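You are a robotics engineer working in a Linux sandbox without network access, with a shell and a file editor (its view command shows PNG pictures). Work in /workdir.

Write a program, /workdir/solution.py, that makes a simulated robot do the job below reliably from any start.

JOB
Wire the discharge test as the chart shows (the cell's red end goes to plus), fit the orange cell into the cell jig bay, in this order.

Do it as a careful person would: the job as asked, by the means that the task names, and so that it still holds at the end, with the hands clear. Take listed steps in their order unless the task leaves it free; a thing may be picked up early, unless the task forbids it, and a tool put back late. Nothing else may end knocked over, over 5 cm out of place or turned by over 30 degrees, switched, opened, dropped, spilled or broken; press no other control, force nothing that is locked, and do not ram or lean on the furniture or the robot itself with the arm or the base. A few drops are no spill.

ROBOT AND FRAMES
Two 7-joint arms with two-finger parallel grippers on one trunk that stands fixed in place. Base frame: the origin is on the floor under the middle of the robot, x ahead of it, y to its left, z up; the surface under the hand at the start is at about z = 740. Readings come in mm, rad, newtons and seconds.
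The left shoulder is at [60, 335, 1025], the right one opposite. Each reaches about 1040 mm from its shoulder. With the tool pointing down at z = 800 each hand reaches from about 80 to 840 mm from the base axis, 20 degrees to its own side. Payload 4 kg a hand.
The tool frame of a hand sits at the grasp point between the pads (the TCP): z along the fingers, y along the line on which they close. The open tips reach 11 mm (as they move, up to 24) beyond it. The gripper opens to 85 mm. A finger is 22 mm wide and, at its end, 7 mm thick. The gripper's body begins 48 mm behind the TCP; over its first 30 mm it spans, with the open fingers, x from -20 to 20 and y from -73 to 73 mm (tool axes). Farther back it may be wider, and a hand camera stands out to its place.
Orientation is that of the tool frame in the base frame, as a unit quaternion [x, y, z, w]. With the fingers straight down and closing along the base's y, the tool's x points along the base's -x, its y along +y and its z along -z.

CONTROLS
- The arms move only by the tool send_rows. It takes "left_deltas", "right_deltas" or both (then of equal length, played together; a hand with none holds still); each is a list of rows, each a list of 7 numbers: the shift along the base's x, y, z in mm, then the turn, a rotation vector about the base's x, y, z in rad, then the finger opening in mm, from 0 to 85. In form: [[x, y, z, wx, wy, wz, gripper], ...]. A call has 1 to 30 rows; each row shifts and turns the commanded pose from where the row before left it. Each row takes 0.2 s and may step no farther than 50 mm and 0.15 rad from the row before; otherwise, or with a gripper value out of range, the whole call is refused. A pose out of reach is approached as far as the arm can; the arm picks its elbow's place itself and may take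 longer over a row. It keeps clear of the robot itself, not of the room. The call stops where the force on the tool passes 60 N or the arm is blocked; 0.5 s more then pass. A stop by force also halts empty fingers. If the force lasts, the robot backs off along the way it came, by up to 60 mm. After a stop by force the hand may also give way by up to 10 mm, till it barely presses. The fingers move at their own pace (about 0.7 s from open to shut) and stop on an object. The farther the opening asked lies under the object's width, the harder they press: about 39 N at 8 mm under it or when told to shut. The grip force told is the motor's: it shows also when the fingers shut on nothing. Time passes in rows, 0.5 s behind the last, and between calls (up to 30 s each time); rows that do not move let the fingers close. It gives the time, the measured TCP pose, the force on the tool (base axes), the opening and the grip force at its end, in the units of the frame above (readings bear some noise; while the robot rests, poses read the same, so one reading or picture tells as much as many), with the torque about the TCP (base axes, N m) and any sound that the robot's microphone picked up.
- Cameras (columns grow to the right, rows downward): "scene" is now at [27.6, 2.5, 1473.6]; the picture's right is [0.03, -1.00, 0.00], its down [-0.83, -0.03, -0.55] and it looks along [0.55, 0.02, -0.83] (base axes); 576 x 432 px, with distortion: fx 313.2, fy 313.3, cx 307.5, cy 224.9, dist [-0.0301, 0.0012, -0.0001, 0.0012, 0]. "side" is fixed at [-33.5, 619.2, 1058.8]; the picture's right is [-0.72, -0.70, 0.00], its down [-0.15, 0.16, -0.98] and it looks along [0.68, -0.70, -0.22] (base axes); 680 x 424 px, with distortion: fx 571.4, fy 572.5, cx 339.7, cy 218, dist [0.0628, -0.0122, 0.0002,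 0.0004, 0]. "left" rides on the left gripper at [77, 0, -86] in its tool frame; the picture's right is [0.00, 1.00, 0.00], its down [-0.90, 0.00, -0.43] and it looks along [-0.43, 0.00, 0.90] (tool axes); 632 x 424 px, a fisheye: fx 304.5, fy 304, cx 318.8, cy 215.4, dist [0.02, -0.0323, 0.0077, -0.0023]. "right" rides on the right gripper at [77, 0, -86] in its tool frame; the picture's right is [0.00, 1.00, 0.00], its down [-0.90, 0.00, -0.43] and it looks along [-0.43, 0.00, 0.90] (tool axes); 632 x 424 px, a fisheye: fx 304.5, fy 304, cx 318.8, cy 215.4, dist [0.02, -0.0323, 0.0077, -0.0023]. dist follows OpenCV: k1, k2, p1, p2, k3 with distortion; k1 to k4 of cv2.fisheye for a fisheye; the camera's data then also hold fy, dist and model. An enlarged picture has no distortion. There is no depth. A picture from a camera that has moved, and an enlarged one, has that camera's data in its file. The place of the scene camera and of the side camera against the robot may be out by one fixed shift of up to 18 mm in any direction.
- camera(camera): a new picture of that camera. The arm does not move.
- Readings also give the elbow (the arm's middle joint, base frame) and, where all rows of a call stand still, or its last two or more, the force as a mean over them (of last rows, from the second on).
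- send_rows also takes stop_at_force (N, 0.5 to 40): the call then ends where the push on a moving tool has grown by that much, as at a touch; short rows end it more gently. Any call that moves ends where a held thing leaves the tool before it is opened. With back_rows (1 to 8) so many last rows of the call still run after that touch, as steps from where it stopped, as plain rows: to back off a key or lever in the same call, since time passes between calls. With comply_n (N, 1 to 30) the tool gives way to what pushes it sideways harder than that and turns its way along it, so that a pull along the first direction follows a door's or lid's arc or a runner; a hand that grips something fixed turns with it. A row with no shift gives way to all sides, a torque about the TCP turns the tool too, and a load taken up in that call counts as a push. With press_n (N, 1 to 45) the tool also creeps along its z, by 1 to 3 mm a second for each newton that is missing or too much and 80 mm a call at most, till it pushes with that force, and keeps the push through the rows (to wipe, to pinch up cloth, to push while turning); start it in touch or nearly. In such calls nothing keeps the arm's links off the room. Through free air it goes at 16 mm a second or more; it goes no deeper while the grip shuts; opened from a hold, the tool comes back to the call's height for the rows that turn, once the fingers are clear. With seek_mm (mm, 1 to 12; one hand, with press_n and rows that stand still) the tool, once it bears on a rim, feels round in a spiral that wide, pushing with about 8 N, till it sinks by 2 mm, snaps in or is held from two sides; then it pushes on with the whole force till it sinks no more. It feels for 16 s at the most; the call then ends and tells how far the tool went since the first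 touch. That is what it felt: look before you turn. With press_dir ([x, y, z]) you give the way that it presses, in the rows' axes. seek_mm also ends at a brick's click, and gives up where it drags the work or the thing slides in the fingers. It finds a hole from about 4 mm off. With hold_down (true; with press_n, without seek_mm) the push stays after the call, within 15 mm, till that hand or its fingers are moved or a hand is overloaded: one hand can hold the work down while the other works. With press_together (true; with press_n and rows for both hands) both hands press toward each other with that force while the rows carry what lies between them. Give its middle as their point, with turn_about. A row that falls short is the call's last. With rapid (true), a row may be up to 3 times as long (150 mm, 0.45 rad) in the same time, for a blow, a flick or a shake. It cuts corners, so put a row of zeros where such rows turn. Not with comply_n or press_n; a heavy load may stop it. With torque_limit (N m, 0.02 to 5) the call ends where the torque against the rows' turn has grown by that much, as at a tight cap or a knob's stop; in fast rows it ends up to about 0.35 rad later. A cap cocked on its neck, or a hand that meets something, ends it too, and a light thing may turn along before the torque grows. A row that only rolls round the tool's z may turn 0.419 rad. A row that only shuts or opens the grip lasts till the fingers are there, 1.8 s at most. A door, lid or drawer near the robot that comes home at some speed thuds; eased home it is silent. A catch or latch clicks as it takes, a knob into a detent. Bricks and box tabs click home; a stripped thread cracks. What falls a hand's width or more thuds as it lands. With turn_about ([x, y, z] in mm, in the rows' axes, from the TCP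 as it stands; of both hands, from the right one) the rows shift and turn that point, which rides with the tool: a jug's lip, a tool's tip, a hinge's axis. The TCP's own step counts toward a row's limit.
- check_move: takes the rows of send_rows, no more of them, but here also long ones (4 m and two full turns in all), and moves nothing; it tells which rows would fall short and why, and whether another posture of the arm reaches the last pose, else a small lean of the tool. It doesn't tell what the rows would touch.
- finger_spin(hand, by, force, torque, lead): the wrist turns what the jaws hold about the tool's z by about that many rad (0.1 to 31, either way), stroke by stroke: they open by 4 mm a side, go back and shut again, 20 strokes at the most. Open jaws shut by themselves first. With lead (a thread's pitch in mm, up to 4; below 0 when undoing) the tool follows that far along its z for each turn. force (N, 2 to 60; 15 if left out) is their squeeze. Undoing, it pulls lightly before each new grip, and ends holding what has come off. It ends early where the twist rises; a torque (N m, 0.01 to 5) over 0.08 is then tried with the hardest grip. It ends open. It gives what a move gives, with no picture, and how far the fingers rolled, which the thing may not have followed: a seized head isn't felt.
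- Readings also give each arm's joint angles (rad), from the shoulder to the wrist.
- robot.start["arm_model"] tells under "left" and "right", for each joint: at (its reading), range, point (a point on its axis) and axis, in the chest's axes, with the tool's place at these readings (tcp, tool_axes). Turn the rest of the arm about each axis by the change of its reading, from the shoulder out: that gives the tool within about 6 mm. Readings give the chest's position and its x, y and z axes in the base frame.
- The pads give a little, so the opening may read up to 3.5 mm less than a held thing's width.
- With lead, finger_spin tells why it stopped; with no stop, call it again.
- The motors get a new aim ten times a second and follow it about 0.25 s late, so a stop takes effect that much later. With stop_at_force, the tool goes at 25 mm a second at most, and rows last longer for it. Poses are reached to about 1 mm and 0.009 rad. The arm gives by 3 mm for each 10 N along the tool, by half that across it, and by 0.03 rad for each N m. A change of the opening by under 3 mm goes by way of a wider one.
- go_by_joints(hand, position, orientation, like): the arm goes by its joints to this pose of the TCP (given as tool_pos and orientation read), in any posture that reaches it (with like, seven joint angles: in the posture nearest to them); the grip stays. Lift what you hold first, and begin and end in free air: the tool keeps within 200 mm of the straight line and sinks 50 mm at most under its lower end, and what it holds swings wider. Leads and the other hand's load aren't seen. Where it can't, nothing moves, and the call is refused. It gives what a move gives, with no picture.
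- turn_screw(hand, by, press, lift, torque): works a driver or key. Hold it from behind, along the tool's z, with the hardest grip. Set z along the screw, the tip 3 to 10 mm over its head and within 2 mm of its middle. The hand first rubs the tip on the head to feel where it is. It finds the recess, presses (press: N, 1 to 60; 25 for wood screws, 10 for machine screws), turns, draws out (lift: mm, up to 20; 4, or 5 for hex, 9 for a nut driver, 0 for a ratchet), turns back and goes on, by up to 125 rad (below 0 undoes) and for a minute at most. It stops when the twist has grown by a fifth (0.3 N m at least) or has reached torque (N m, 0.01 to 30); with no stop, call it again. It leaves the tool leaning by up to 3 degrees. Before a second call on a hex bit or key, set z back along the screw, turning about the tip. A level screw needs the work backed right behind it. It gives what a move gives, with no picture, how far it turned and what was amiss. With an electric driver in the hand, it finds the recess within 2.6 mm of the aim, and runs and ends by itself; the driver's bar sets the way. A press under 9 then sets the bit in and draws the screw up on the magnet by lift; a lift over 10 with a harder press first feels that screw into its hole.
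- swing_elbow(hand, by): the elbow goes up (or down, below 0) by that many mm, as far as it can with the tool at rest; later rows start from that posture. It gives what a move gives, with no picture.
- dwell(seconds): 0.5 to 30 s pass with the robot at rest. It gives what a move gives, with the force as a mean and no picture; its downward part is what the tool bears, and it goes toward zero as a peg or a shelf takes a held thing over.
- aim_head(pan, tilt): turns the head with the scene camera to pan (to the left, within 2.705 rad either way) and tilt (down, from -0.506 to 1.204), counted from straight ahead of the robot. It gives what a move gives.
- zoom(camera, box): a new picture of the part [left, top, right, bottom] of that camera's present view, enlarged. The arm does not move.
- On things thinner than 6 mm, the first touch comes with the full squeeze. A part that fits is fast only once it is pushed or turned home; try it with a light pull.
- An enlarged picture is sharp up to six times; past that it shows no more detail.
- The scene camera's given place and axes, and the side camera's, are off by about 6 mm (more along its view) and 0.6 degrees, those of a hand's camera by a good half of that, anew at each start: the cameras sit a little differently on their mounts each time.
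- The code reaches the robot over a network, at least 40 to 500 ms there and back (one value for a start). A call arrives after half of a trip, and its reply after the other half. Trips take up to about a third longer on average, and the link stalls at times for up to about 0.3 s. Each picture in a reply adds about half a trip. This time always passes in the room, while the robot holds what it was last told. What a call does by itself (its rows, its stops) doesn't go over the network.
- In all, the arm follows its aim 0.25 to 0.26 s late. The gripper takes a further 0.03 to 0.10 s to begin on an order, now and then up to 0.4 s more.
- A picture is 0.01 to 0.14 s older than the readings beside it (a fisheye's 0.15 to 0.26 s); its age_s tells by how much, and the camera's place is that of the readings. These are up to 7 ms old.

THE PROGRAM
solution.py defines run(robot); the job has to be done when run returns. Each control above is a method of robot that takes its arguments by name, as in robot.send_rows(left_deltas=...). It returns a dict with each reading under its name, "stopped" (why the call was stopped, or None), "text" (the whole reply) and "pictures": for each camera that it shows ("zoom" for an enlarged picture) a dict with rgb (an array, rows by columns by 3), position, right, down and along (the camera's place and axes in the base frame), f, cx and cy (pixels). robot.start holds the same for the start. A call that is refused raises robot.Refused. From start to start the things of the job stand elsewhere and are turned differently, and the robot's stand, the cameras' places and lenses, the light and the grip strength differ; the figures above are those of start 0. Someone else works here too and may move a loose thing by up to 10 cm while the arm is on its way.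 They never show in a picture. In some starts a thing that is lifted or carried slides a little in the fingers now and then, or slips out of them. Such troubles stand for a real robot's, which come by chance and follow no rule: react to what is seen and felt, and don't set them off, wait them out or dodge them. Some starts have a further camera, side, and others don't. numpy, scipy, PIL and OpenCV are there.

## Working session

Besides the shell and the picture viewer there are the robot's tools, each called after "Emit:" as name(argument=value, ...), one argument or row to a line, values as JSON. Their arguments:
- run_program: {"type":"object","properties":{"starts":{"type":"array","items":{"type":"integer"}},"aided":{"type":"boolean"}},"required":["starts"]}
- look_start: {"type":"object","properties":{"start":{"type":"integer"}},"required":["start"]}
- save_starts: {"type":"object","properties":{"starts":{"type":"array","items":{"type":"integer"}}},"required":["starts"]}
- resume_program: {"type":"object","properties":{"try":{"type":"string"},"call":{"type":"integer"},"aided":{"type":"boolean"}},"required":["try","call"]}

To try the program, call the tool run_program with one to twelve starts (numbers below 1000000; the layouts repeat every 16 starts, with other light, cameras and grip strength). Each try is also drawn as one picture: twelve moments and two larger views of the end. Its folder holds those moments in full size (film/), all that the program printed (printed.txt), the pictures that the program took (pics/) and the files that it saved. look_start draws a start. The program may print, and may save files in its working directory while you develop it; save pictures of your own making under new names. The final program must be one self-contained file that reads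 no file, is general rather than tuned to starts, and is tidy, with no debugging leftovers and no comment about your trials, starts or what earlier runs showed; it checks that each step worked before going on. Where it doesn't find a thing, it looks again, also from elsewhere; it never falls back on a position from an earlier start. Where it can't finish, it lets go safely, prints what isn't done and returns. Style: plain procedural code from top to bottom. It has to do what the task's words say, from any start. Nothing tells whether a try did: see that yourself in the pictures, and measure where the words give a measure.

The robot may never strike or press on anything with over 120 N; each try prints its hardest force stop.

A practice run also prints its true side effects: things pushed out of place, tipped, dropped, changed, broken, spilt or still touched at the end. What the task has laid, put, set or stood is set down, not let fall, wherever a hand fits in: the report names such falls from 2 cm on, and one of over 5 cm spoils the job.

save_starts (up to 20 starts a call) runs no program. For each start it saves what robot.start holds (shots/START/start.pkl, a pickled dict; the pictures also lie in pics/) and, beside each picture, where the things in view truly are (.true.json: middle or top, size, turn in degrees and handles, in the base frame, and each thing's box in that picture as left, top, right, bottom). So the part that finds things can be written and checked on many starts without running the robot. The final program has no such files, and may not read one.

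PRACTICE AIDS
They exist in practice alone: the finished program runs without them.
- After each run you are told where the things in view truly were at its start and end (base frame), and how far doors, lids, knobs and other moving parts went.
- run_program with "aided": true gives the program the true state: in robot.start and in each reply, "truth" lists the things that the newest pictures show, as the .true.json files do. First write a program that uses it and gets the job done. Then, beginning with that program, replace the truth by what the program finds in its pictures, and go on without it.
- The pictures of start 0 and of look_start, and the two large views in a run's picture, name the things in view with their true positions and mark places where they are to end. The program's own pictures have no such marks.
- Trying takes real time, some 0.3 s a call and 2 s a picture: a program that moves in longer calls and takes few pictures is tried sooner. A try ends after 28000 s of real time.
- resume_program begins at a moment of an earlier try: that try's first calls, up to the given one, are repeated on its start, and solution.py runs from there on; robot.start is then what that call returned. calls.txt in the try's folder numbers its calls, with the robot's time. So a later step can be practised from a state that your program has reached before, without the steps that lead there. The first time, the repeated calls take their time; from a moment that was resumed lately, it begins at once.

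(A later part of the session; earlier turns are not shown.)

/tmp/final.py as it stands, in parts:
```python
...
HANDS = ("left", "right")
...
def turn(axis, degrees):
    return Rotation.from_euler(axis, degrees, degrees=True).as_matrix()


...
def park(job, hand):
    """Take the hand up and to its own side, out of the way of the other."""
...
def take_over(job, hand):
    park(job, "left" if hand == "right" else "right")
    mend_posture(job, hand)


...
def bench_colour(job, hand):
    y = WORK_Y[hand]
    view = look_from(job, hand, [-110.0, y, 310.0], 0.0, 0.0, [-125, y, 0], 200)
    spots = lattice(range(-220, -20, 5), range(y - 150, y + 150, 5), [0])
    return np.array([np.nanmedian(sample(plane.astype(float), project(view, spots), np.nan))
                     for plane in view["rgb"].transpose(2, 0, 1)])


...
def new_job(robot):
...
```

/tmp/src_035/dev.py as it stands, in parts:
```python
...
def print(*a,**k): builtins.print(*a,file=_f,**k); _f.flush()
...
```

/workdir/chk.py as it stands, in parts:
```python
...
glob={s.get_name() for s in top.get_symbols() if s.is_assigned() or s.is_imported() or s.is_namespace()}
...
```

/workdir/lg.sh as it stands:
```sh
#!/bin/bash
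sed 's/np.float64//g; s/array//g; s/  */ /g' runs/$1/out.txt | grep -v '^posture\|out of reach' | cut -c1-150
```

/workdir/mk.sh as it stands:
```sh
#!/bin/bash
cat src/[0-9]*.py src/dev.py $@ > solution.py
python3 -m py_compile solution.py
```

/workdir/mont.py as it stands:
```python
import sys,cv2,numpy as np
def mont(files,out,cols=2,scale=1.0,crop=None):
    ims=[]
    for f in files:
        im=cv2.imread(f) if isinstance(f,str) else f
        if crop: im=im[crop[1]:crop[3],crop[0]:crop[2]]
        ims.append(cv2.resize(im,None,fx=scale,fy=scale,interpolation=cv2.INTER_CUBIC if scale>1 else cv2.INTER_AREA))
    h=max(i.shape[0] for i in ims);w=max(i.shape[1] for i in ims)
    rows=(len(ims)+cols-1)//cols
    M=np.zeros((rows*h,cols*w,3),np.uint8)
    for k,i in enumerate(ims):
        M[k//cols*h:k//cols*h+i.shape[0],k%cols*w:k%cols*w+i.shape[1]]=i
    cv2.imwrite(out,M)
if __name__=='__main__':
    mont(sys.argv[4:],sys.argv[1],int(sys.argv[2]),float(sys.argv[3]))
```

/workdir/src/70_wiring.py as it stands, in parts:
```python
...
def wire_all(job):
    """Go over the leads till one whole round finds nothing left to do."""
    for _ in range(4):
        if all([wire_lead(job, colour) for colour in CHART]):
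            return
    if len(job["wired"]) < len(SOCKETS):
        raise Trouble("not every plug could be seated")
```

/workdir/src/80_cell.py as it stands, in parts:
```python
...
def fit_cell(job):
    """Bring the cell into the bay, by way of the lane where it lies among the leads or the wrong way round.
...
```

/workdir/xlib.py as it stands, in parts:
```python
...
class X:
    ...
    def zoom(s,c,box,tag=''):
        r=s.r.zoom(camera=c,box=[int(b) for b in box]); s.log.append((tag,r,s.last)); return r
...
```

```bash
cd /workdir && cat src/tA.py; grep -m2 bench runs/036_start2001/out.txt; cat src/tC.py
```

```text
import os
MODE='@MODE@'
def run(robot):
    for h in HANDS: robot.start['pictures'][h]=robot.camera(camera=h)['pictures'][h]
    job=new_job(robot)
    try:
        for h in HANDS:
            p,a=tool_frame(job,h); rise(job,h,200)
        find_instruments(job)
        for hand in ("right", "left"): calibrate(job, hand)
        TEST(job)
    except Trouble as t: print('trouble',t)
    finally: pickle.dump(DATA,open('data.pkl','wb'))
    for hand in HANDS: park(job, hand)
bench [500.5, 39.01, 739.46] 0.07 mount [-4.6  0.1 -4.9] [ 0.2 -0.1 -0. ] miss 0.32 [6, 7, 4, 6, 4, 5]
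bench [499.2, 38.27, 740.26] -0.07 mount [-2.4 -0.1  5.4] [ 0.2 -0.   0.1] miss 0.33 [6, 8, 6, 6, 5, 6]

CAP=2600
RNG={}
DROP={'at':None}
_mv3=move
def move(job,hand,place,*a,**k):
    r=_mv3(job,hand,place,*a,**k)
    if DROP['at'] is not None and job['opening'][hand]==0 and grip_width(job,hand)>8:
        DROP['at']-=1
        if DROP['at']<=0:
            DROP['at']=None
            w=grip_width(job,hand); print(_t(job),'  STAGED DROP at',tool_frame(job,hand)[0])
            set_grip(job,hand,min(w+14,85)); rest(job,hand,2); set_grip(job,hand,0.0)
            return False
    return r
_pi=plug_in
def plug_in(job,hand,plug,*a):
    g=RNG['g']; u=g.random()
    if u<0.3 and RNG['drops']<4: DROP['at']=int(g.choice([2,3,4,4,5,5])); RNG['drops']+=1
    elif u>0.85 and RNG['slides']<2:
        RNG['slides']+=1
        d=np.r_[plug_axes(plug)[:,0]*g.uniform(-4,4)+UP*g.uniform(-1,3.5),0,g.uniform(-6,6),0]
        print(_t(job),'  STAGED SLIDE',d); plug=plug+d
    _pi(job,hand,plug,*a); DROP['at']=None
_cc=carry_cell
_cg=cell_grasp
def cell_grasp(*a):
    tips,*r=_cg(*a); return (tips+RNG.pop('off',0),*r)
def carry_cell(job,hand,middle,red,*a):
    g=RNG['g']; RNG['cells']+=1
    if RNG['cells']==1: DROP['at']=int(g.choice([3,3,3,4,4,5,6]))
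    if RNG['cells']==2:
        d=heading(red+90)*g.uniform(-5,5)+UP*g.uniform(0,4); print(_t(job),'  STAGED CELL SLIDE',d); middle=middle+d; RNG['off']=-d
    r=_cc(job,hand,middle,red,*a); DROP['at']=None; return r
_run3=run
def run(robot):
    RNG.update(g=np.random.default_rng(int(robot.start['pictures']['scene']['rgb'].sum())),drops=0,slides=0,cells=0)
    _run3(robot)
```

```bash
cd /workdir && cat > src/tG.py <<'EOF'

CAP=4000
def TEST(job):
    wire_all(job); fit_cell(job); wire_all(job); print('fitted',job['cell fitted'])
EOF
./mk.sh src/tA.py src/tG.py
```

```text
(no output)
```

Emit:
resume_program(
  try="036_start2001",
  call=450,
  aided=true,
)

```text
start 2001: the program ran to its end; ended at 874 s after 18 calls; force stops 0; side effects: none; picture: runs/037_start2001/film.png
truly, at the start (base frame, mm): green jumper lead middle [331.0, 204.0, 743.0]; green plug middle [428.0, 211.0, 746.0], turned -100.0 degrees; green plug middle [419.0, 162.0, 746.0], turned -100.0 degrees; yellow jumper lead middle [308.0, 40.0, 743.0]; yellow plug middle [380.0, 106.0, 746.0], turned -62.0 degrees; yellow plug middle [403.0, 61.0, 746.0], turned -62.0 degrees; black jumper lead middle [330.0, -26.0, 746.0]; black plug middle [423.0, -3.0, 746.0], turned -88.0 degrees; black plug middle [424.0, -53.0, 746.0], turned -88.0 degrees; red jumper lead middle [264.0, -65.0, 743.0]; red plug middle [360.0, -68.0, 746.0], turned -106.0 degrees; red plug middle [346.0, -116.0, 746.0], turned -106.0 degrees; white jumper lead middle [335.0, -185.0, 743.0]; white plug middle [432.0, -179.0, 746.0], turned -101.0 degrees; white plug middle [422.0, -228.0, 746.0], turned -101.0 degrees; orange cell middle [474.0, 284.0, 754.0], turned -74.0 degrees
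truly, at the end (base frame, mm): green jumper lead middle [401.0, 148.0, 764.0]; green plug middle [493.0, 198.0, 776.0], turned -90.0 degrees; green plug middle [493.0, 98.0, 776.0], turned -90.0 degrees; yellow jumper lead middle [401.0, 108.0, 766.0]; yellow plug middle [493.0, 158.0, 776.0], turned -90.0 degrees; yellow plug middle [493.0, 58.0, 776.0], turned -90.0 degrees; black jumper lead middle [401.0, -27.0, 767.0]; black plug middle [493.0, 18.0, 776.0], turned -90.0 degrees; black plug middle [493.0, -77.0, 776.0], turned -90.0 degrees; red jumper lead middle [407.0, -95.0, 763.0]; red plug middle [493.0, -22.0, 776.0], turned -90.0 degrees; red plug middle [493.0, -172.0, 776.0], turned -90.0 degrees; white jumper lead middle [401.0, -164.0, 765.0]; white plug middle [493.0, -117.0, 776.0], turned -90.0 degrees; white plug middle [493.0, -212.0, 776.0], turned -90.0 degrees; orange cell middle [545.0, 249.0, 751.0], turned 103.0 degrees
```

```bash
cd /workdir; cat runs/037_start2001/out.txt | cut -c1-200; cat runs/037_start2001/printed.txt; tail -20 runs/037_start2001/calls.txt; ls runs/037_start2001/pics | tail -20
```

```text
trouble the instruments' sockets were not found
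449 836.4 s send_rows
450 837.7 s send_rows
451 838.1 s camera
452 838.7 s camera
453 840.4 s send_rows
454 844.1 s send_rows
455 847.7 s send_rows
456 848.1 s zoom
457 850.7 s send_rows
458 851.1 s zoom
459 853.8 s send_rows
460 856.8 s send_rows
461 857.2 s zoom
462 859.7 s send_rows
463 863.9 s send_rows
464 864.3 s zoom
465 869.0 s send_rows
466 871.6 s send_rows
467 872.0 s zoom
468 874.2 s send_rows
505_left.json
505_left.png
506_right.json
506_right.png
510_zoom.json
510_zoom.png
512_zoom.json
512_zoom.png
516_zoom.json
516_zoom.png
519_zoom.json
519_zoom.png
522_zoom.json
522_zoom.png
```

```bash
cd /workdir && cat > src/tG.py <<'EOF'

CAP=4000
def run(robot):
    for h in HANDS: robot.start['pictures'][h]=robot.camera(camera=h)['pictures'][h]
    job=new_job(robot)
    job['bench']={'right':(np.array([500.5,39.01,739.46]),turn('z',.07)),'left':(np.array([499.2,38.27,740.26]),turn('z',-.07))}
    job['mount']={'right':np.r_[-4.6,.1,-4.9,np.radians([.2,-.1,0])],'left':np.r_[-2.4,-.1,5.4,np.radians([.2,0,.1])]}
    try:
        for h in ('right','left'): take_over(job,h); job['tone'][h]=bench_colour(job,h)
        wire_all(job); fit_cell(job); wire_all(job); print('fitted',job['cell fitted'])
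    except Trouble as t: print('trouble',t)
    for hand in HANDS: park(job, hand)
EOF
./mk.sh src/tG.py
```

```text
(no output)
```

Emit:
resume_program(
  try="036_start2001",
  call=450,
  aided=true,
)

```text
start 2001: the program ran to its end; ended at 973 s after 70 calls; force stops 0; side effects: none; picture: runs/038_start2001/film.png
truly, at the start (base frame, mm): green jumper lead middle [331.0, 204.0, 743.0]; green plug middle [428.0, 211.0, 746.0], turned -100.0 degrees; green plug middle [419.0, 162.0, 746.0], turned -100.0 degrees; yellow jumper lead middle [308.0, 40.0, 743.0]; yellow plug middle [380.0, 106.0, 746.0], turned -62.0 degrees; yellow plug middle [403.0, 61.0, 746.0], turned -62.0 degrees; black jumper lead middle [330.0, -26.0, 746.0]; black plug middle [423.0, -3.0, 746.0], turned -88.0 degrees; black plug middle [424.0, -53.0, 746.0], turned -88.0 degrees; red jumper lead middle [264.0, -65.0, 743.0]; red plug middle [360.0, -68.0, 746.0], turned -106.0 degrees; red plug middle [346.0, -116.0, 746.0], turned -106.0 degrees; white jumper lead middle [335.0, -185.0, 743.0]; white plug middle [432.0, -179.0, 746.0], turned -101.0 degrees; white plug middle [422.0, -228.0, 746.0], turned -101.0 degrees; orange cell middle [474.0, 284.0, 754.0], turned -74.0 degrees
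truly, at the end (base frame, mm): green jumper lead middle [401.0, 148.0, 764.0]; green plug middle [493.0, 198.0, 776.0], turned -90.0 degrees; green plug middle [493.0, 98.0, 776.0], turned -90.0 degrees; yellow jumper lead middle [401.0, 108.0, 766.0]; yellow plug middle [493.0, 158.0, 776.0], turned -90.0 degrees; yellow plug middle [493.0, 58.0, 776.0], turned -90.0 degrees; black jumper lead middle [401.0, -27.0, 767.0]; black plug middle [493.0, 18.0, 776.0], turned -90.0 degrees; black plug middle [493.0, -77.0, 776.0], turned -90.0 degrees; red jumper lead middle [407.0, -95.0, 763.0]; red plug middle [493.0, -22.0, 776.0], turned -90.0 degrees; red plug middle [493.0, -172.0, 776.0], turned -90.0 degrees; white jumper lead middle [401.0, -164.0, 765.0]; white plug middle [493.0, -117.0, 776.0], turned -90.0 degrees; white plug middle [493.0, -212.0, 776.0], turned -90.0 degrees; orange cell middle [540.0, 38.0, 817.0], turned -180.0 degrees
```

```bash
cd /workdir && grep -v gaps runs/038_start2001/out.txt | sed 's/np.float64//g; s/array//g' | cut -c1-150; python3 - <<'EOF'
import glob,cv2
from mont import mont
ps=sorted(glob.glob('runs/038_start2001/pics/*zoom.png'))
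mont([cv2.resize(cv2.imread(p),(420,420)) for p in ps[-7:-4]],'v/m.png',3)
EOF
cat src/[0-9]*.py > /tmp/final.py && python3 chk.py /tmp/final.py | grep -v "unused local"; cp /tmp/final.py solution.py; cp /tmp/final.py /tmp/final_c.py; grep -n "open(\|pickle\|truth\|print(" solution.py
```

```text
 877.2 plus 90
 886.7 cell (([ 44.4, 211.5,  12.5]), (-166.96132326126101))
 905.2   took 70.0 [  1.4  -4.9 -12.6]
 933.2 carried True
 939.1 cell (([40.9,  0.8, 77.7]), (89.62970733642578))
 947.3 pressed True
 952.0 cell (([39.4,  0.8, 77.6]), (89.70763778686523))
fitted True
unused globals set()
long lines []
210:        print(f"The {hand} arm keeps its posture: {refusal}")
1391:        print(f"Stopping: {trouble}")
1398:            print(f"Not done: the {colour} lead is not seated in {socket}.")
1400:        print("Not done: the cell is not fitted into the bay.")
```

View /workdir/v/m.png

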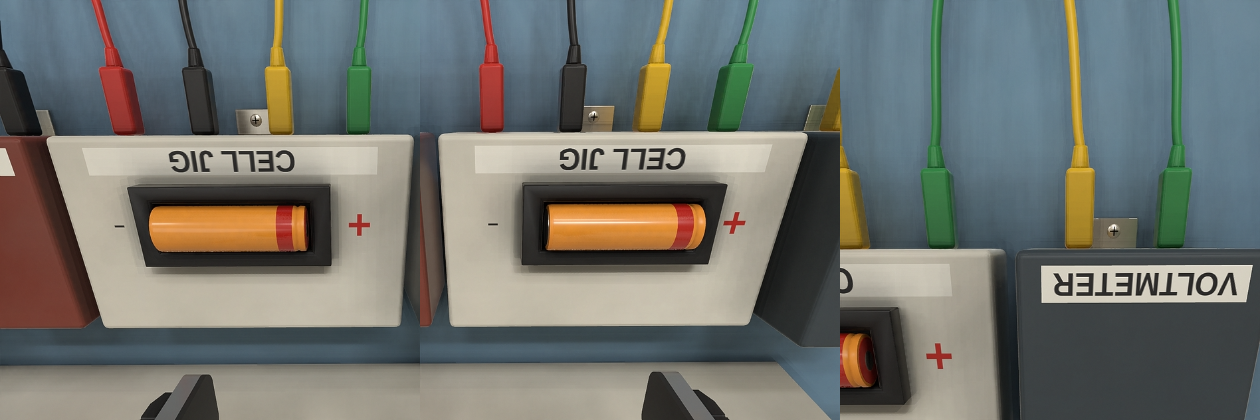

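Emit:
run_program(
  starts=[124,125,126,127,50005,61235,72340,83462,94567,105673,216786,327891],
)

```text
start 124: the program ran to its end; ended at 650 s after 443 calls; force stops 0; side effects: none; picture: runs/039_start124/film.png
truly, at the start (base frame, mm): green jumper lead middle [237.0, 133.0, 743.0]; green plug middle [330.0, 162.0, 746.0], turned -88.0 degrees; green plug middle [332.0, 112.0, 746.0], turned -88.0 degrees; yellow jumper lead middle [298.0, 13.0, 743.0]; yellow plug middle [377.0, 74.0, 746.0], turned -66.0 degrees; yellow plug middle [392.0, 26.0, 746.0], turned -67.0 degrees; black jumper lead middle [261.0, -55.0, 743.0]; black plug middle [359.0, -51.0, 746.0], turned -101.0 degrees; black plug middle [347.0, -97.0, 746.0], turned -102.0 degrees; red jumper lead middle [275.0, -209.0, 743.0]; red plug middle [350.0, -147.0, 746.0], turned -66.0 degrees; red plug middle [371.0, -193.0, 746.0], turned -66.0 degrees; white jumper lead middle [280.0, -316.0, 743.0]; white plug middle [361.0, -268.0, 746.0], turned -69.0 degrees; white plug middle [379.0, -315.0, 746.0], turned -69.0 degrees; orange cell middle [348.0, 206.0, 754.0], turned -85.0 degrees
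truly, at the end (base frame, mm): green jumper lead middle [351.0, 99.0, 765.0]; green plug middle [443.0, 148.0, 776.0], turned -90.0 degrees; green plug middle [443.0, 48.0, 776.0], turned -91.0 degrees; yellow jumper lead middle [352.0, 58.0, 763.0]; yellow plug middle [443.0, 108.0, 776.0], turned -90.0 degrees; yellow plug middle [443.0, 8.0, 776.0], turned -90.0 degrees; black jumper lead middle [351.0, -80.0, 762.0]; black plug middle [443.0, -32.0, 776.0], turned -90.0 degrees; black plug middle [443.0, -127.0, 776.0], turned -90.0 degrees; red jumper lead middle [357.0, -147.0, 765.0]; red plug middle [443.0, -72.0, 776.0], turned -90.0 degrees; red plug middle [443.0, -222.0, 776.0], turned -90.0 degrees; white jumper lead middle [351.0, -208.0, 766.0]; white plug middle [443.0, -167.0, 776.0], turned -90.0 degrees; white plug middle [443.0, -262.0, 776.0], turned -90.0 degrees; orange cell middle [490.0, -13.0, 817.0], turned -180.0 degrees

start 125: the program ran to its end; ended at 679 s after 439 calls; force stops 0; side effects: none; picture: runs/039_start125/film.png
truly, at the start (base frame, mm): green jumper lead middle [387.0, 170.0, 743.0]; green plug middle [468.0, 224.0, 746.0], turned -71.0 degrees; green plug middle [484.0, 177.0, 746.0], turned -71.0 degrees; yellow jumper lead middle [339.0, 80.0, 743.0]; yellow plug middle [434.0, 96.0, 746.0], turned -95.0 degrees; yellow plug middle [430.0, 46.0, 746.0], turned -95.0 degrees; black jumper lead middle [409.0, -47.0, 743.0]; black plug middle [489.0, 8.0, 746.0], turned -71.0 degrees; black plug middle [506.0, -40.0, 746.0], turned -71.0 degrees; red jumper lead middle [384.0, -145.0, 743.0]; red plug middle [469.0, -98.0, 746.0], turned -76.0 degrees; red plug middle [481.0,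 -147.0, 746.0], turned -76.0 degrees; white jumper lead middle [330.0, -218.0, 743.0]; white plug middle [418.0, -177.0, 746.0], turned -80.0 degrees; white plug middle [427.0, -227.0, 746.0], turned -80.0 degrees; orange cell middle [445.0, 289.0, 754.0], turned -64.0 degrees
truly, at the end (base frame, mm): green jumper lead middle [452.0, 148.0, 762.0]; green plug middle [543.0, 198.0, 776.0], turned -90.0 degrees; green plug middle [543.0, 98.0, 776.0], turned -90.0 degrees; yellow jumper lead middle [451.0, 109.0, 765.0]; yellow plug middle [543.0, 158.0, 776.0], turned -90.0 degrees; yellow plug middle [543.0, 58.0, 776.0], turned -91.0 degrees; black jumper lead middle [452.0, -29.0, 761.0]; black plug middle [543.0, 18.0, 776.0], turned -90.0 degrees; black plug middle [543.0, -77.0, 776.0], turned -90.0 degrees; red jumper lead middle [457.0, -97.0, 765.0]; red plug middle [543.0, -22.0, 776.0], turned -90.0 degrees; red plug middle [543.0, -172.0, 776.0], turned -90.0 degrees; white jumper lead middle [451.0, -164.0, 765.0]; white plug middle [543.0, -117.0, 776.0], turned -90.0 degrees; white plug middle [543.0, -212.0, 776.0], turned -90.0 degrees; orange cell middle [590.0, 38.0, 817.0], turned -180.0 degrees

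start 126: the program ran to its end; ended at 724 s after 441 calls; force stops 0; side effects: none; picture: runs/039_start126/film.png
truly, at the start (base frame, mm): green jumper lead middle [350.0, 230.0, 743.0]; green plug middle [448.0, 250.0, 746.0], turned -101.0 degrees; green plug middle [438.0, 201.0, 746.0], turned -101.0 degrees; yellow jumper lead middle [350.0, 94.0, 743.0]; yellow plug middle [442.0, 125.0, 746.0], turned -86.0 degrees; yellow plug middle [445.0, 76.0, 746.0], turned -86.0 degrees; black jumper lead middle [332.0, 9.0, 743.0]; black plug middle [423.0, 43.0, 746.0], turned -84.0 degrees; black plug middle [428.0, -7.0, 746.0], turned -84.0 degrees; red jumper lead middle [326.0, -69.0, 743.0]; red plug middle [423.0, -73.0, 746.0], turned -107.0 degrees; red plug middle [408.0, -121.0, 746.0], turned -107.0 degrees; white jumper lead middle [237.0, -180.0, 741.0]; white plug middle [334.0, -177.0, 746.0], turned -103.0 degrees; white plug middle [323.0, -226.0, 746.0], turned -103.0 degrees; orange cell middle [355.0, 273.0, 754.0], turned -92.0 degrees
truly, at the end (base frame, mm): green jumper lead middle [402.0, 139.0, 765.0]; green plug middle [493.0, 198.0, 776.0], turned -90.0 degrees; green plug middle [493.0, 98.0, 776.0], turned -91.0 degrees; yellow jumper lead middle [402.0, 108.0, 764.0]; yellow plug middle [493.0, 158.0, 776.0], turned -90.0 degrees; yellow plug middle [493.0, 58.0, 776.0], turned -90.0 degrees; black jumper lead middle [402.0, -27.0, 762.0]; black plug middle [493.0, 18.0, 776.0], turned -90.0 degrees; black plug middle [493.0, -77.0, 776.0], turned -91.0 degrees; red jumper lead middle [407.0, -97.0, 765.0]; red plug middle [493.0, -22.0, 776.0], turned -90.0 degrees; red plug middle [493.0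, -172.0, 776.0], turned -90.0 degrees; white jumper lead middle [401.0, -164.0, 766.0]; white plug middle [493.0, -117.0, 776.0], turned -90.0 degrees; white plug middle [493.0, -212.0, 776.0], turned -90.0 degrees; orange cell middle [541.0, 37.0, 817.0], turned 180.0 degrees

start 127: the program ran to its end; ended at 679 s after 436 calls; force stops 0; side effects: none; picture: runs/039_start127/film.png
truly, at the start (base frame, mm): green jumper lead middle [299.0, 164.0, 743.0]; green plug middle [396.0, 156.0, 746.0], turned -109.0 degrees; green plug middle [379.0, 109.0, 746.0], turned -109.0 degrees; yellow jumper lead middle [311.0, 29.0, 744.0]; yellow plug middle [403.0, 63.0, 746.0], turned -85.0 degrees; yellow plug middle [406.0, 9.0, 746.0], turned -85.0 degrees; black jumper lead middle [360.0, -34.0, 743.0]; black plug middle [457.0, -40.0, 746.0], turned -108.0 degrees; black plug middle [442.0, -87.0, 746.0], turned -108.0 degrees; red jumper lead middle [273.0, -151.0, 743.0]; red plug middle [368.0, -138.0, 746.0], turned -97.0 degrees; red plug middle [362.0, -188.0, 746.0], turned -97.0 degrees; white jumper lead middle [299.0, -225.0, 743.0]; white plug middle [396.0, -232.0, 746.0], turned -109.0 degrees; white plug middle [380.0, -279.0, 746.0], turned -109.0 degrees; orange cell middle [423.0, 233.0, 754.0], turned -72.0 degrees
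truly, at the end (base frame, mm): green jumper lead middle [406.0, 98.0, 762.0]; green plug middle [493.0, 148.0, 776.0], turned -90.0 degrees; green plug middle [493.0, 48.0, 776.0], turned -90.0 degrees; yellow jumper lead middle [401.0, 58.0, 765.0]; yellow plug middle [493.0, 108.0, 776.0], turned -90.0 degrees; yellow plug middle [493.0, 8.0, 776.0], turned -90.0 degrees; black jumper lead middle [401.0, -80.0, 764.0]; black plug middle [493.0, -32.0, 776.0], turned -90.0 degrees; black plug middle [493.0, -127.0, 776.0], turned -90.0 degrees; red jumper lead middle [407.0, -147.0, 767.0]; red plug middle [493.0, -72.0, 776.0], turned -90.0 degrees; red plug middle [493.0, -222.0, 776.0], turned -90.0 degrees; white jumper lead middle [401.0, -215.0, 767.0]; white plug middle [493.0, -167.0, 776.0], turned -90.0 degrees; white plug middle [493.0, -262.0, 776.0], turned -90.0 degrees; orange cell middle [541.0, -12.0, 817.0], turned -180.0 degrees

start 50005: the program ran to its end; ended at 749 s after 455 calls; force stops 0; side effects: none; picture: runs/039_start50005/film.png
truly, at the start (base frame, mm): green jumper lead middle [331.0, 152.0, 743.0]; green plug middle [416.0, 199.0, 746.0], turned -76.0 degrees; green plug middle [428.0, 150.0, 746.0], turned -76.0 degrees; yellow jumper lead middle [366.0, 89.0, 743.0]; yellow plug middle [462.0, 104.0, 746.0], turned -96.0 degrees; yellow plug middle [457.0, 54.0, 746.0], turned -96.0 degrees; black jumper lead middle [412.0, 1.0, 743.0]; black plug middle [509.0, 9.0, 746.0], turned -100.0 degrees; black plug middle [500.0, -40.0, 746.0], turned -100.0 degrees; red jumper lead middle [320.0, -70.0, 743.0]; red plug middle [417.0, -72.0, 746.0], turned -106.0 degrees; red plug middle [403.0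, -120.0, 746.0], turned -106.0 degrees; white jumper lead middle [408.0, -132.0, 743.0]; white plug middle [505.0, -125.0, 746.0], turned -101.0 degrees; white plug middle [495.0, -174.0, 746.0], turned -101.0 degrees; orange cell middle [393.0, 255.0, 754.0], turned -79.0 degrees
truly, at the end (base frame, mm): green jumper lead middle [452.0, 150.0, 762.0]; green plug middle [543.0, 198.0, 776.0], turned -90.0 degrees; green plug middle [543.0, 98.0, 776.0], turned -91.0 degrees; yellow jumper lead middle [451.0, 107.0, 765.0]; yellow plug middle [543.0, 158.0, 776.0], turned -90.0 degrees; yellow plug middle [543.0, 58.0, 776.0], turned -90.0 degrees; black jumper lead middle [451.0, -30.0, 763.0]; black plug middle [543.0, 18.0, 776.0], turned -90.0 degrees; black plug middle [543.0, -77.0, 776.0], turned -90.0 degrees; red jumper lead middle [457.0, -91.0, 766.0]; red plug middle [543.0, -22.0, 776.0], turned -89.0 degrees; red plug middle [543.0, -172.0, 776.0], turned -90.0 degrees; white jumper lead middle [452.0, -164.0, 762.0]; white plug middle [543.0, -117.0, 776.0], turned -90.0 degrees; white plug middle [543.0, -212.0, 776.0], turned -90.0 degrees; orange cell middle [591.0, 37.0, 817.0], turned -180.0 degrees

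start 61235: the program ran to its end; ended at 664 s after 437 calls; force stops 0; side effects: none; picture: runs/039_start61235/film.png
truly, at the start (base frame, mm): green jumper lead middle [358.0, 181.0, 743.0]; green plug middle [447.0, 226.0, 746.0], turned -86.0 degrees; green plug middle [451.0, 176.0, 746.0], turned -86.0 degrees; yellow jumper lead middle [346.0, 70.0, 743.0]; yellow plug middle [440.0, 93.0, 746.0], turned -91.0 degrees; yellow plug middle [439.0, 43.0, 746.0], turned -91.0 degrees; black jumper lead middle [329.0, -21.0, 743.0]; black plug middle [426.0, -7.0, 746.0], turned -97.0 degrees; black plug middle [420.0, -57.0, 746.0], turned -97.0 degrees; red jumper lead middle [313.0, -148.0, 743.0]; red plug middle [409.0, -149.0, 746.0], turned -105.0 degrees; red plug middle [396.0, -197.0, 746.0], turned -105.0 degrees; white jumper lead middle [290.0, -293.0, 743.0]; white plug middle [381.0, -258.0, 746.0], turned -84.0 degrees; white plug middle [386.0, -307.0, 746.0], turned -84.0 degrees; orange cell middle [331.0, 235.0, 754.0], turned -104.0 degrees
truly, at the end (base frame, mm): green jumper lead middle [402.0, 95.0, 764.0]; green plug middle [493.0, 148.0, 776.0], turned -90.0 degrees; green plug middle [493.0, 48.0, 776.0], turned -91.0 degrees; yellow jumper lead middle [402.0, 58.0, 763.0]; yellow plug middle [493.0, 108.0, 776.0], turned -90.0 degrees; yellow plug middle [493.0, 8.0, 776.0], turned -90.0 degrees; black jumper lead middle [401.0, -79.0, 764.0]; black plug middle [493.0, -32.0, 776.0], turned -90.0 degrees; black plug middle [493.0, -127.0, 776.0], turned -90.0 degrees; red jumper lead middle [407.0, -147.0, 767.0]; red plug middle [493.0, -72.0, 776.0], turned -90.0 degrees; red plug middle [493.0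, -222.0, 776.0], turned -90.0 degrees; white jumper lead middle [401.0, -214.0, 767.0]; white plug middle [493.0, -167.0, 776.0], turned -90.0 degrees; white plug middle [493.0, -262.0, 776.0], turned -90.0 degrees; orange cell middle [541.0, -12.0, 817.0], turned -180.0 degrees

start 72340: the program ran to its end; ended at 747 s after 432 calls; force stops 0; side effects: none; picture: runs/039_start72340/film.png
truly, at the start (base frame, mm): green jumper lead middle [318.0, 182.0, 743.0]; green plug middle [413.0, 204.0, 746.0], turned -92.0 degrees; green plug middle [411.0, 154.0, 746.0], turned -92.0 degrees; yellow jumper lead middle [298.0, 70.0, 743.0]; yellow plug middle [383.0, 117.0, 746.0], turned -76.0 degrees; yellow plug middle [395.0, 69.0, 746.0], turned -76.0 degrees; black jumper lead middle [339.0, 18.0, 743.0]; black plug middle [438.0, 12.0, 746.0], turned -127.0 degrees; black plug middle [408.0, -28.0, 746.0], turned -127.0 degrees; red jumper lead middle [280.0, -83.0, 743.0]; red plug middle [377.0, -78.0, 746.0], turned -102.0 degrees; red plug middle [367.0, -127.0, 746.0], turned -102.0 degrees; white jumper lead middle [357.0, -265.0, 743.0]; white plug middle [435.0, -211.0, 746.0], turned -66.0 degrees; white plug middle [456.0, -257.0, 746.0], turned -66.0 degrees; orange cell middle [403.0, 265.0, 754.0], turned -83.0 degrees
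truly, at the end (base frame, mm): green jumper lead middle [403.0, 149.0, 761.0]; green plug middle [493.0, 198.0, 776.0], turned -90.0 degrees; green plug middle [493.0, 98.0, 776.0], turned -90.0 degrees; yellow jumper lead middle [401.0, 108.0, 765.0]; yellow plug middle [493.0, 158.0, 776.0], turned -90.0 degrees; yellow plug middle [493.0, 58.0, 776.0], turned -90.0 degrees; black jumper lead middle [408.0, -52.0, 763.0]; black plug middle [493.0, 18.0, 776.0], turned -90.0 degrees; black plug middle [493.0, -77.0, 776.0], turned -90.0 degrees; red jumper lead middle [407.0, -97.0, 765.0]; red plug middle [493.0, -22.0, 776.0], turned -90.0 degrees; red plug middle [493.0, -172.0, 776.0], turned -90.0 degrees; white jumper lead middle [401.0, -159.0, 766.0]; white plug middle [493.0, -117.0, 776.0], turned -90.0 degrees; white plug middle [493.0, -212.0, 776.0], turned -90.0 degrees; orange cell middle [541.0, 38.0, 817.0], turned -180.0 degrees

start 83462: the program ran to its end; ended at 751 s after 449 calls; force stops 0; side effects: none; picture: runs/039_start83462/film.png
truly, at the start (base frame, mm): green jumper lead middle [387.0, 153.0, 743.0]; green plug middle [484.0, 151.0, 746.0], turned -107.0 degrees; green plug middle [470.0, 103.0, 746.0], turned -107.0 degrees; yellow jumper lead middle [391.0, 39.0, 743.0]; yellow plug middle [485.0, 64.0, 746.0], turned -90.0 degrees; yellow plug middle [485.0, 14.0, 746.0], turned -90.0 degrees; black jumper lead middle [350.0, -32.0, 743.0]; black plug middle [447.0, -28.0, 746.0], turned -102.0 degrees; black plug middle [437.0, -77.0, 746.0], turned -102.0 degrees; red jumper lead middle [403.0, -105.0, 743.0]; red plug middle [500.0, -99.0, 746.0], turned -104.0 degrees; red plug middle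 [489.0, -147.0, 746.0], turned -103.0 degrees; white jumper lead middle [352.0, -274.0, 743.0]; white plug middle [449.0, -269.0, 746.0], turned -102.0 degrees; white plug middle [438.0, -318.0, 746.0], turned -102.0 degrees; orange cell middle [368.0, 208.0, 754.0], turned -86.0 degrees
truly, at the end (base frame, mm): green jumper lead middle [451.0, 96.0, 765.0]; green plug middle [543.0, 148.0, 776.0], turned -90.0 degrees; green plug middle [543.0, 48.0, 776.0], turned -90.0 degrees; yellow jumper lead middle [452.0, 58.0, 763.0]; yellow plug middle [543.0, 108.0, 776.0], turned -90.0 degrees; yellow plug middle [543.0, 8.0, 776.0], turned -90.0 degrees; black jumper lead middle [452.0, -85.0, 762.0]; black plug middle [543.0, -32.0, 776.0], turned -90.0 degrees; black plug middle [543.0, -127.0, 776.0], turned -90.0 degrees; red jumper lead middle [458.0, -149.0, 762.0]; red plug middle [543.0, -72.0, 776.0], turned -90.0 degrees; red plug middle [543.0, -222.0, 776.0], turned -90.0 degrees; white jumper lead middle [451.0, -214.0, 765.0]; white plug middle [543.0, -167.0, 776.0], turned -90.0 degrees; white plug middle [543.0, -262.0, 776.0], turned -90.0 degrees; orange cell middle [591.0, -10.0, 817.0], turned -180.0 degrees

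start 94567: the program ran to its end; ended at 688 s after 445 calls; force stops 0; side effects: none; picture: runs/039_start94567/film.png
truly, at the start (base frame, mm): green jumper lead middle [281.0, 172.0, 743.0]; green plug middle [378.0, 166.0, 746.0], turned -108.0 degrees; green plug middle [364.0, 122.0, 746.0], turned -105.0 degrees; yellow jumper lead middle [349.0, 84.0, 743.0]; yellow plug middle [446.0, 90.0, 746.0], turned -99.0 degrees; yellow plug middle [435.0, 41.0, 746.0], turned -102.0 degrees; black jumper lead middle [348.0, -34.0, 743.0]; black plug middle [440.0, -2.0, 746.0], turned -86.0 degrees; black plug middle [443.0, -52.0, 746.0], turned -86.0 degrees; red jumper lead middle [344.0, -162.0, 743.0]; red plug middle [440.0, -149.0, 746.0], turned -97.0 degrees; red plug middle [433.0, -199.0, 746.0], turned -97.0 degrees; white jumper lead middle [293.0, -290.0, 743.0]; white plug middle [360.0, -220.0, 746.0], turned -58.0 degrees; white plug middle [386.0, -262.0, 746.0], turned -58.0 degrees; orange cell middle [373.0, 221.0, 754.0], turned -91.0 degrees
truly, at the end (base frame, mm): green jumper lead middle [401.0, 102.0, 764.0]; green plug middle [493.0, 148.0, 776.0], turned -90.0 degrees; green plug middle [493.0, 48.0, 776.0], turned -90.0 degrees; yellow jumper lead middle [402.0, 58.0, 763.0]; yellow plug middle [493.0, 108.0, 776.0], turned -90.0 degrees; yellow plug middle [493.0, 8.0, 776.0], turned -90.0 degrees; black jumper lead middle [401.0, -80.0, 763.0]; black plug middle [493.0, -32.0, 776.0], turned -90.0 degrees; black plug middle [493.0, -127.0, 776.0], turned -90.0 degrees; red jumper lead middle [407.0, -147.0, 766.0]; red plug middle [493.0, -72.0, 776.0], turned -90.0 degrees; red plug middle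 [493.0, -222.0, 776.0], turned -90.0 degrees; white jumper lead middle [401.0, -214.0, 767.0]; white plug middle [493.0, -167.0, 776.0], turned -90.0 degrees; white plug middle [493.0, -262.0, 776.0], turned -90.0 degrees; orange cell middle [541.0, -13.0, 817.0], turned -180.0 degrees

start 105673: the program ran to its end; ended at 711 s after 451 calls; force stops 0; side effects: none; picture: runs/039_start105673/film.png
truly, at the start (base frame, mm): green jumper lead middle [303.0, 101.0, 743.0]; green plug middle [373.0, 168.0, 746.0], turned -61.0 degrees; green plug middle [397.0, 124.0, 746.0], turned -61.0 degrees; yellow jumper lead middle [317.0, 24.0, 743.0]; yellow plug middle [411.0, 49.0, 746.0], turned -90.0 degrees; yellow plug middle [411.0, -1.0, 746.0], turned -90.0 degrees; black jumper lead middle [351.0, -55.0, 743.0]; black plug middle [448.0, -50.0, 746.0], turned -102.0 degrees; black plug middle [438.0, -99.0, 746.0], turned -102.0 degrees; red jumper lead middle [359.0, -208.0, 743.0]; red plug middle [436.0, -149.0, 746.0], turned -67.0 degrees; red plug middle [455.0, -195.0, 746.0], turned -67.0 degrees; white jumper lead middle [281.0, -245.0, 743.0]; white plug middle [374.0, -221.0, 747.0], turned -91.0 degrees; white plug middle [376.0, -271.0, 746.0], turned -90.0 degrees; orange cell middle [502.0, 224.0, 754.0], turned -73.0 degrees
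truly, at the end (base frame, mm): green jumper lead middle [402.0, 99.0, 761.0]; green plug middle [493.0, 148.0, 776.0], turned -90.0 degrees; green plug middle [493.0, 48.0, 776.0], turned -90.0 degrees; yellow jumper lead middle [401.0, 58.0, 765.0]; yellow plug middle [493.0, 108.0, 776.0], turned -90.0 degrees; yellow plug middle [493.0, 8.0, 776.0], turned -90.0 degrees; black jumper lead middle [402.0, -79.0, 760.0]; black plug middle [493.0, -32.0, 776.0], turned -90.0 degrees; black plug middle [493.0, -127.0, 776.0], turned -90.0 degrees; red jumper lead middle [408.0, -146.0, 761.0]; red plug middle [493.0, -72.0, 776.0], turned -90.0 degrees; red plug middle [493.0, -222.0, 776.0], turned -90.0 degrees; white jumper lead middle [401.0, -214.0, 765.0]; white plug middle [493.0, -167.0, 776.0], turned -90.0 degrees; white plug middle [493.0, -262.0, 776.0], turned -90.0 degrees; orange cell middle [541.0, -12.0, 817.0], turned -180.0 degrees

start 216786: the program ran to its end; ended at 797 s after 457 calls; force stops 0; side effects: none; picture: runs/039_start216786/film.png
truly, at the start (base frame, mm): green jumper lead middle [384.0, 187.0, 743.0]; green plug middle [480.0, 195.0, 746.0], turned -100.0 degrees; green plug middle [472.0, 146.0, 746.0], turned -100.0 degrees; yellow jumper lead middle [451.0, 117.0, 743.0]; yellow plug middle [550.0, 129.0, 746.0], turned -103.0 degrees; yellow plug middle [539.0, 80.0, 746.0], turned -103.0 degrees; black jumper lead middle [414.0, -49.0, 743.0]; black plug middle [495.0, 8.0, 746.0], turned -69.0 degrees; black plug middle [510.0, -39.0, 746.0], turned -70.0 degrees; red jumper lead middle [434.0, -67.0, 744.0]; red plug middle [528.0, -88.0, 746.0], turned -118.0 degrees; red plug middle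 [505.0, -133.0, 746.0], turned -117.0 degrees; white jumper lead middle [358.0, -178.0, 742.0]; white plug middle [455.0, -181.0, 746.0], turned -107.0 degrees; white plug middle [440.0, -229.0, 746.0], turned -107.0 degrees; orange cell middle [529.0, 275.0, 754.0], turned -98.0 degrees
truly, at the end (base frame, mm): green jumper lead middle [501.0, 149.0, 765.0]; green plug middle [593.0, 198.0, 776.0], turned -90.0 degrees; green plug middle [593.0, 98.0, 776.0], turned -91.0 degrees; yellow jumper lead middle [502.0, 102.0, 763.0]; yellow plug middle [593.0, 158.0, 776.0], turned -90.0 degrees; yellow plug middle [593.0, 58.0, 776.0], turned -90.0 degrees; black jumper lead middle [501.0, -26.0, 762.0]; black plug middle [593.0, 18.0, 776.0], turned -90.0 degrees; black plug middle [593.0, -77.0, 776.0], turned -91.0 degrees; red jumper lead middle [507.0, -97.0, 765.0]; red plug middle [593.0, -22.0, 776.0], turned -90.0 degrees; red plug middle [593.0, -172.0, 776.0], turned -90.0 degrees; white jumper lead middle [501.0, -164.0, 765.0]; white plug middle [593.0, -117.0, 776.0], turned -90.0 degrees; white plug middle [593.0, -212.0, 776.0], turned -90.0 degrees; orange cell middle [640.0, 39.0, 817.0], turned -180.0 degrees

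start 327891: the program ran to its end; ended at 655 s after 429 calls; force stops 0; side effects: none; picture: runs/039_start327891/film.png
truly, at the start (base frame, mm): green jumper lead middle [358.0, 180.0, 743.0]; green plug middle [447.0, 225.0, 746.0], turned -86.0 degrees; green plug middle [451.0, 175.0, 746.0], turned -86.0 degrees; yellow jumper lead middle [346.0, 70.0, 743.0]; yellow plug middle [440.0, 93.0, 746.0], turned -91.0 degrees; yellow plug middle [439.0, 43.0, 746.0], turned -91.0 degrees; black jumper lead middle [329.0, -21.0, 743.0]; black plug middle [426.0, -7.0, 746.0], turned -97.0 degrees; black plug middle [420.0, -57.0, 746.0], turned -97.0 degrees; red jumper lead middle [312.0, -148.0, 743.0]; red plug middle [409.0, -149.0, 746.0], turned -105.0 degrees; red plug middle [396.0, -198.0, 746.0], turned -105.0 degrees; white jumper lead middle [290.0, -293.0, 743.0]; white plug middle [380.0, -258.0, 746.0], turned -84.0 degrees; white plug middle [386.0, -308.0, 746.0], turned -84.0 degrees; orange cell middle [331.0, 235.0, 754.0], turned -104.0 degrees
truly, at the end (base frame, mm): green jumper lead middle [402.0, 95.0, 764.0]; green plug middle [493.0, 148.0, 776.0], turned -90.0 degrees; green plug middle [493.0, 48.0, 776.0], turned -91.0 degrees; yellow jumper lead middle [402.0, 58.0, 763.0]; yellow plug middle [493.0, 108.0, 776.0], turned -90.0 degrees; yellow plug middle [493.0, 8.0, 776.0], turned -90.0 degrees; black jumper lead middle [401.0, -80.0, 764.0]; black plug middle [493.0, -32.0, 776.0], turned -90.0 degrees; black plug middle [493.0, -127.0, 776.0], turned -90.0 degrees; red jumper lead middle [407.0, -147.0, 767.0]; red plug middle [493.0, -72.0, 776.0], turned -90.0 degrees; red plug middle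 [493.0, -222.0, 776.0], turned -90.0 degrees; white jumper lead middle [401.0, -214.0, 767.0]; white plug middle [493.0, -167.0, 776.0], turned -90.0 degrees; white plug middle [493.0, -262.0, 776.0], turned -90.0 degrees; orange cell middle [541.0, -13.0, 817.0], turned -180.0 degrees
```

```bash
cd /workdir; cat runs/039_*/printed.txt | wc -c; cmp solution.py /tmp/final_c.py && cmp solution.py runs/039_start124/solution.py && echo "solution.py is the tested file"; python3 - <<'EOF'
import glob,cv2
from mont import mont
ims=[]
for d in sorted(glob.glob('runs/039_*')):
    im=cv2.resize(cv2.imread(sorted(glob.glob(d+'/pics/*zoom.png'))[-6]),(320,320))
    cv2.putText(im,d.split('start')[1],(8,310),0,0.7,(0,0,255),2); ims.append(im)
mont(ims,'v/m.png',4)
EOF
```

```text
0
solution.py is the tested file
```

View /workdir/v/m.png

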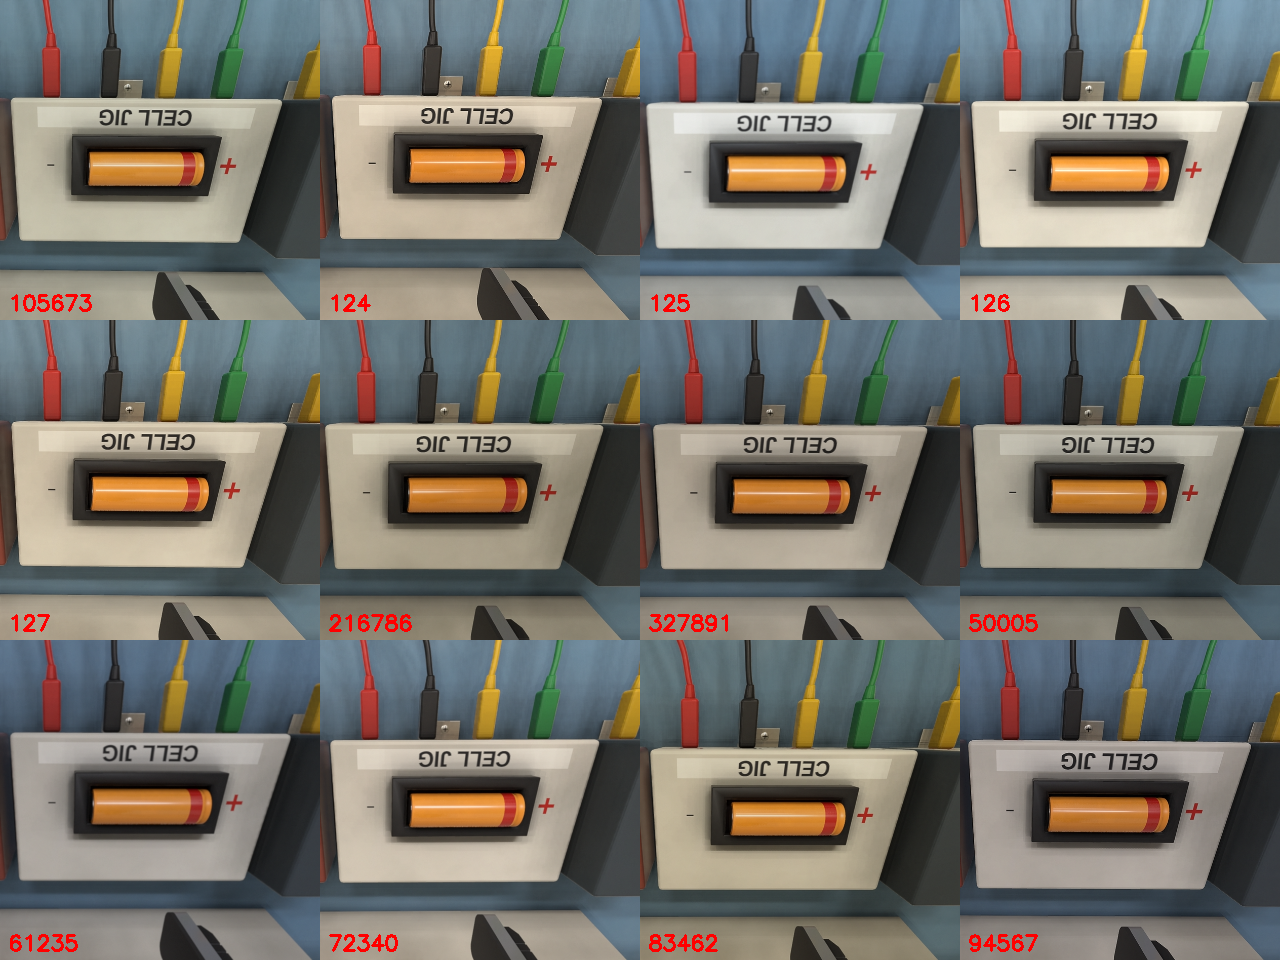

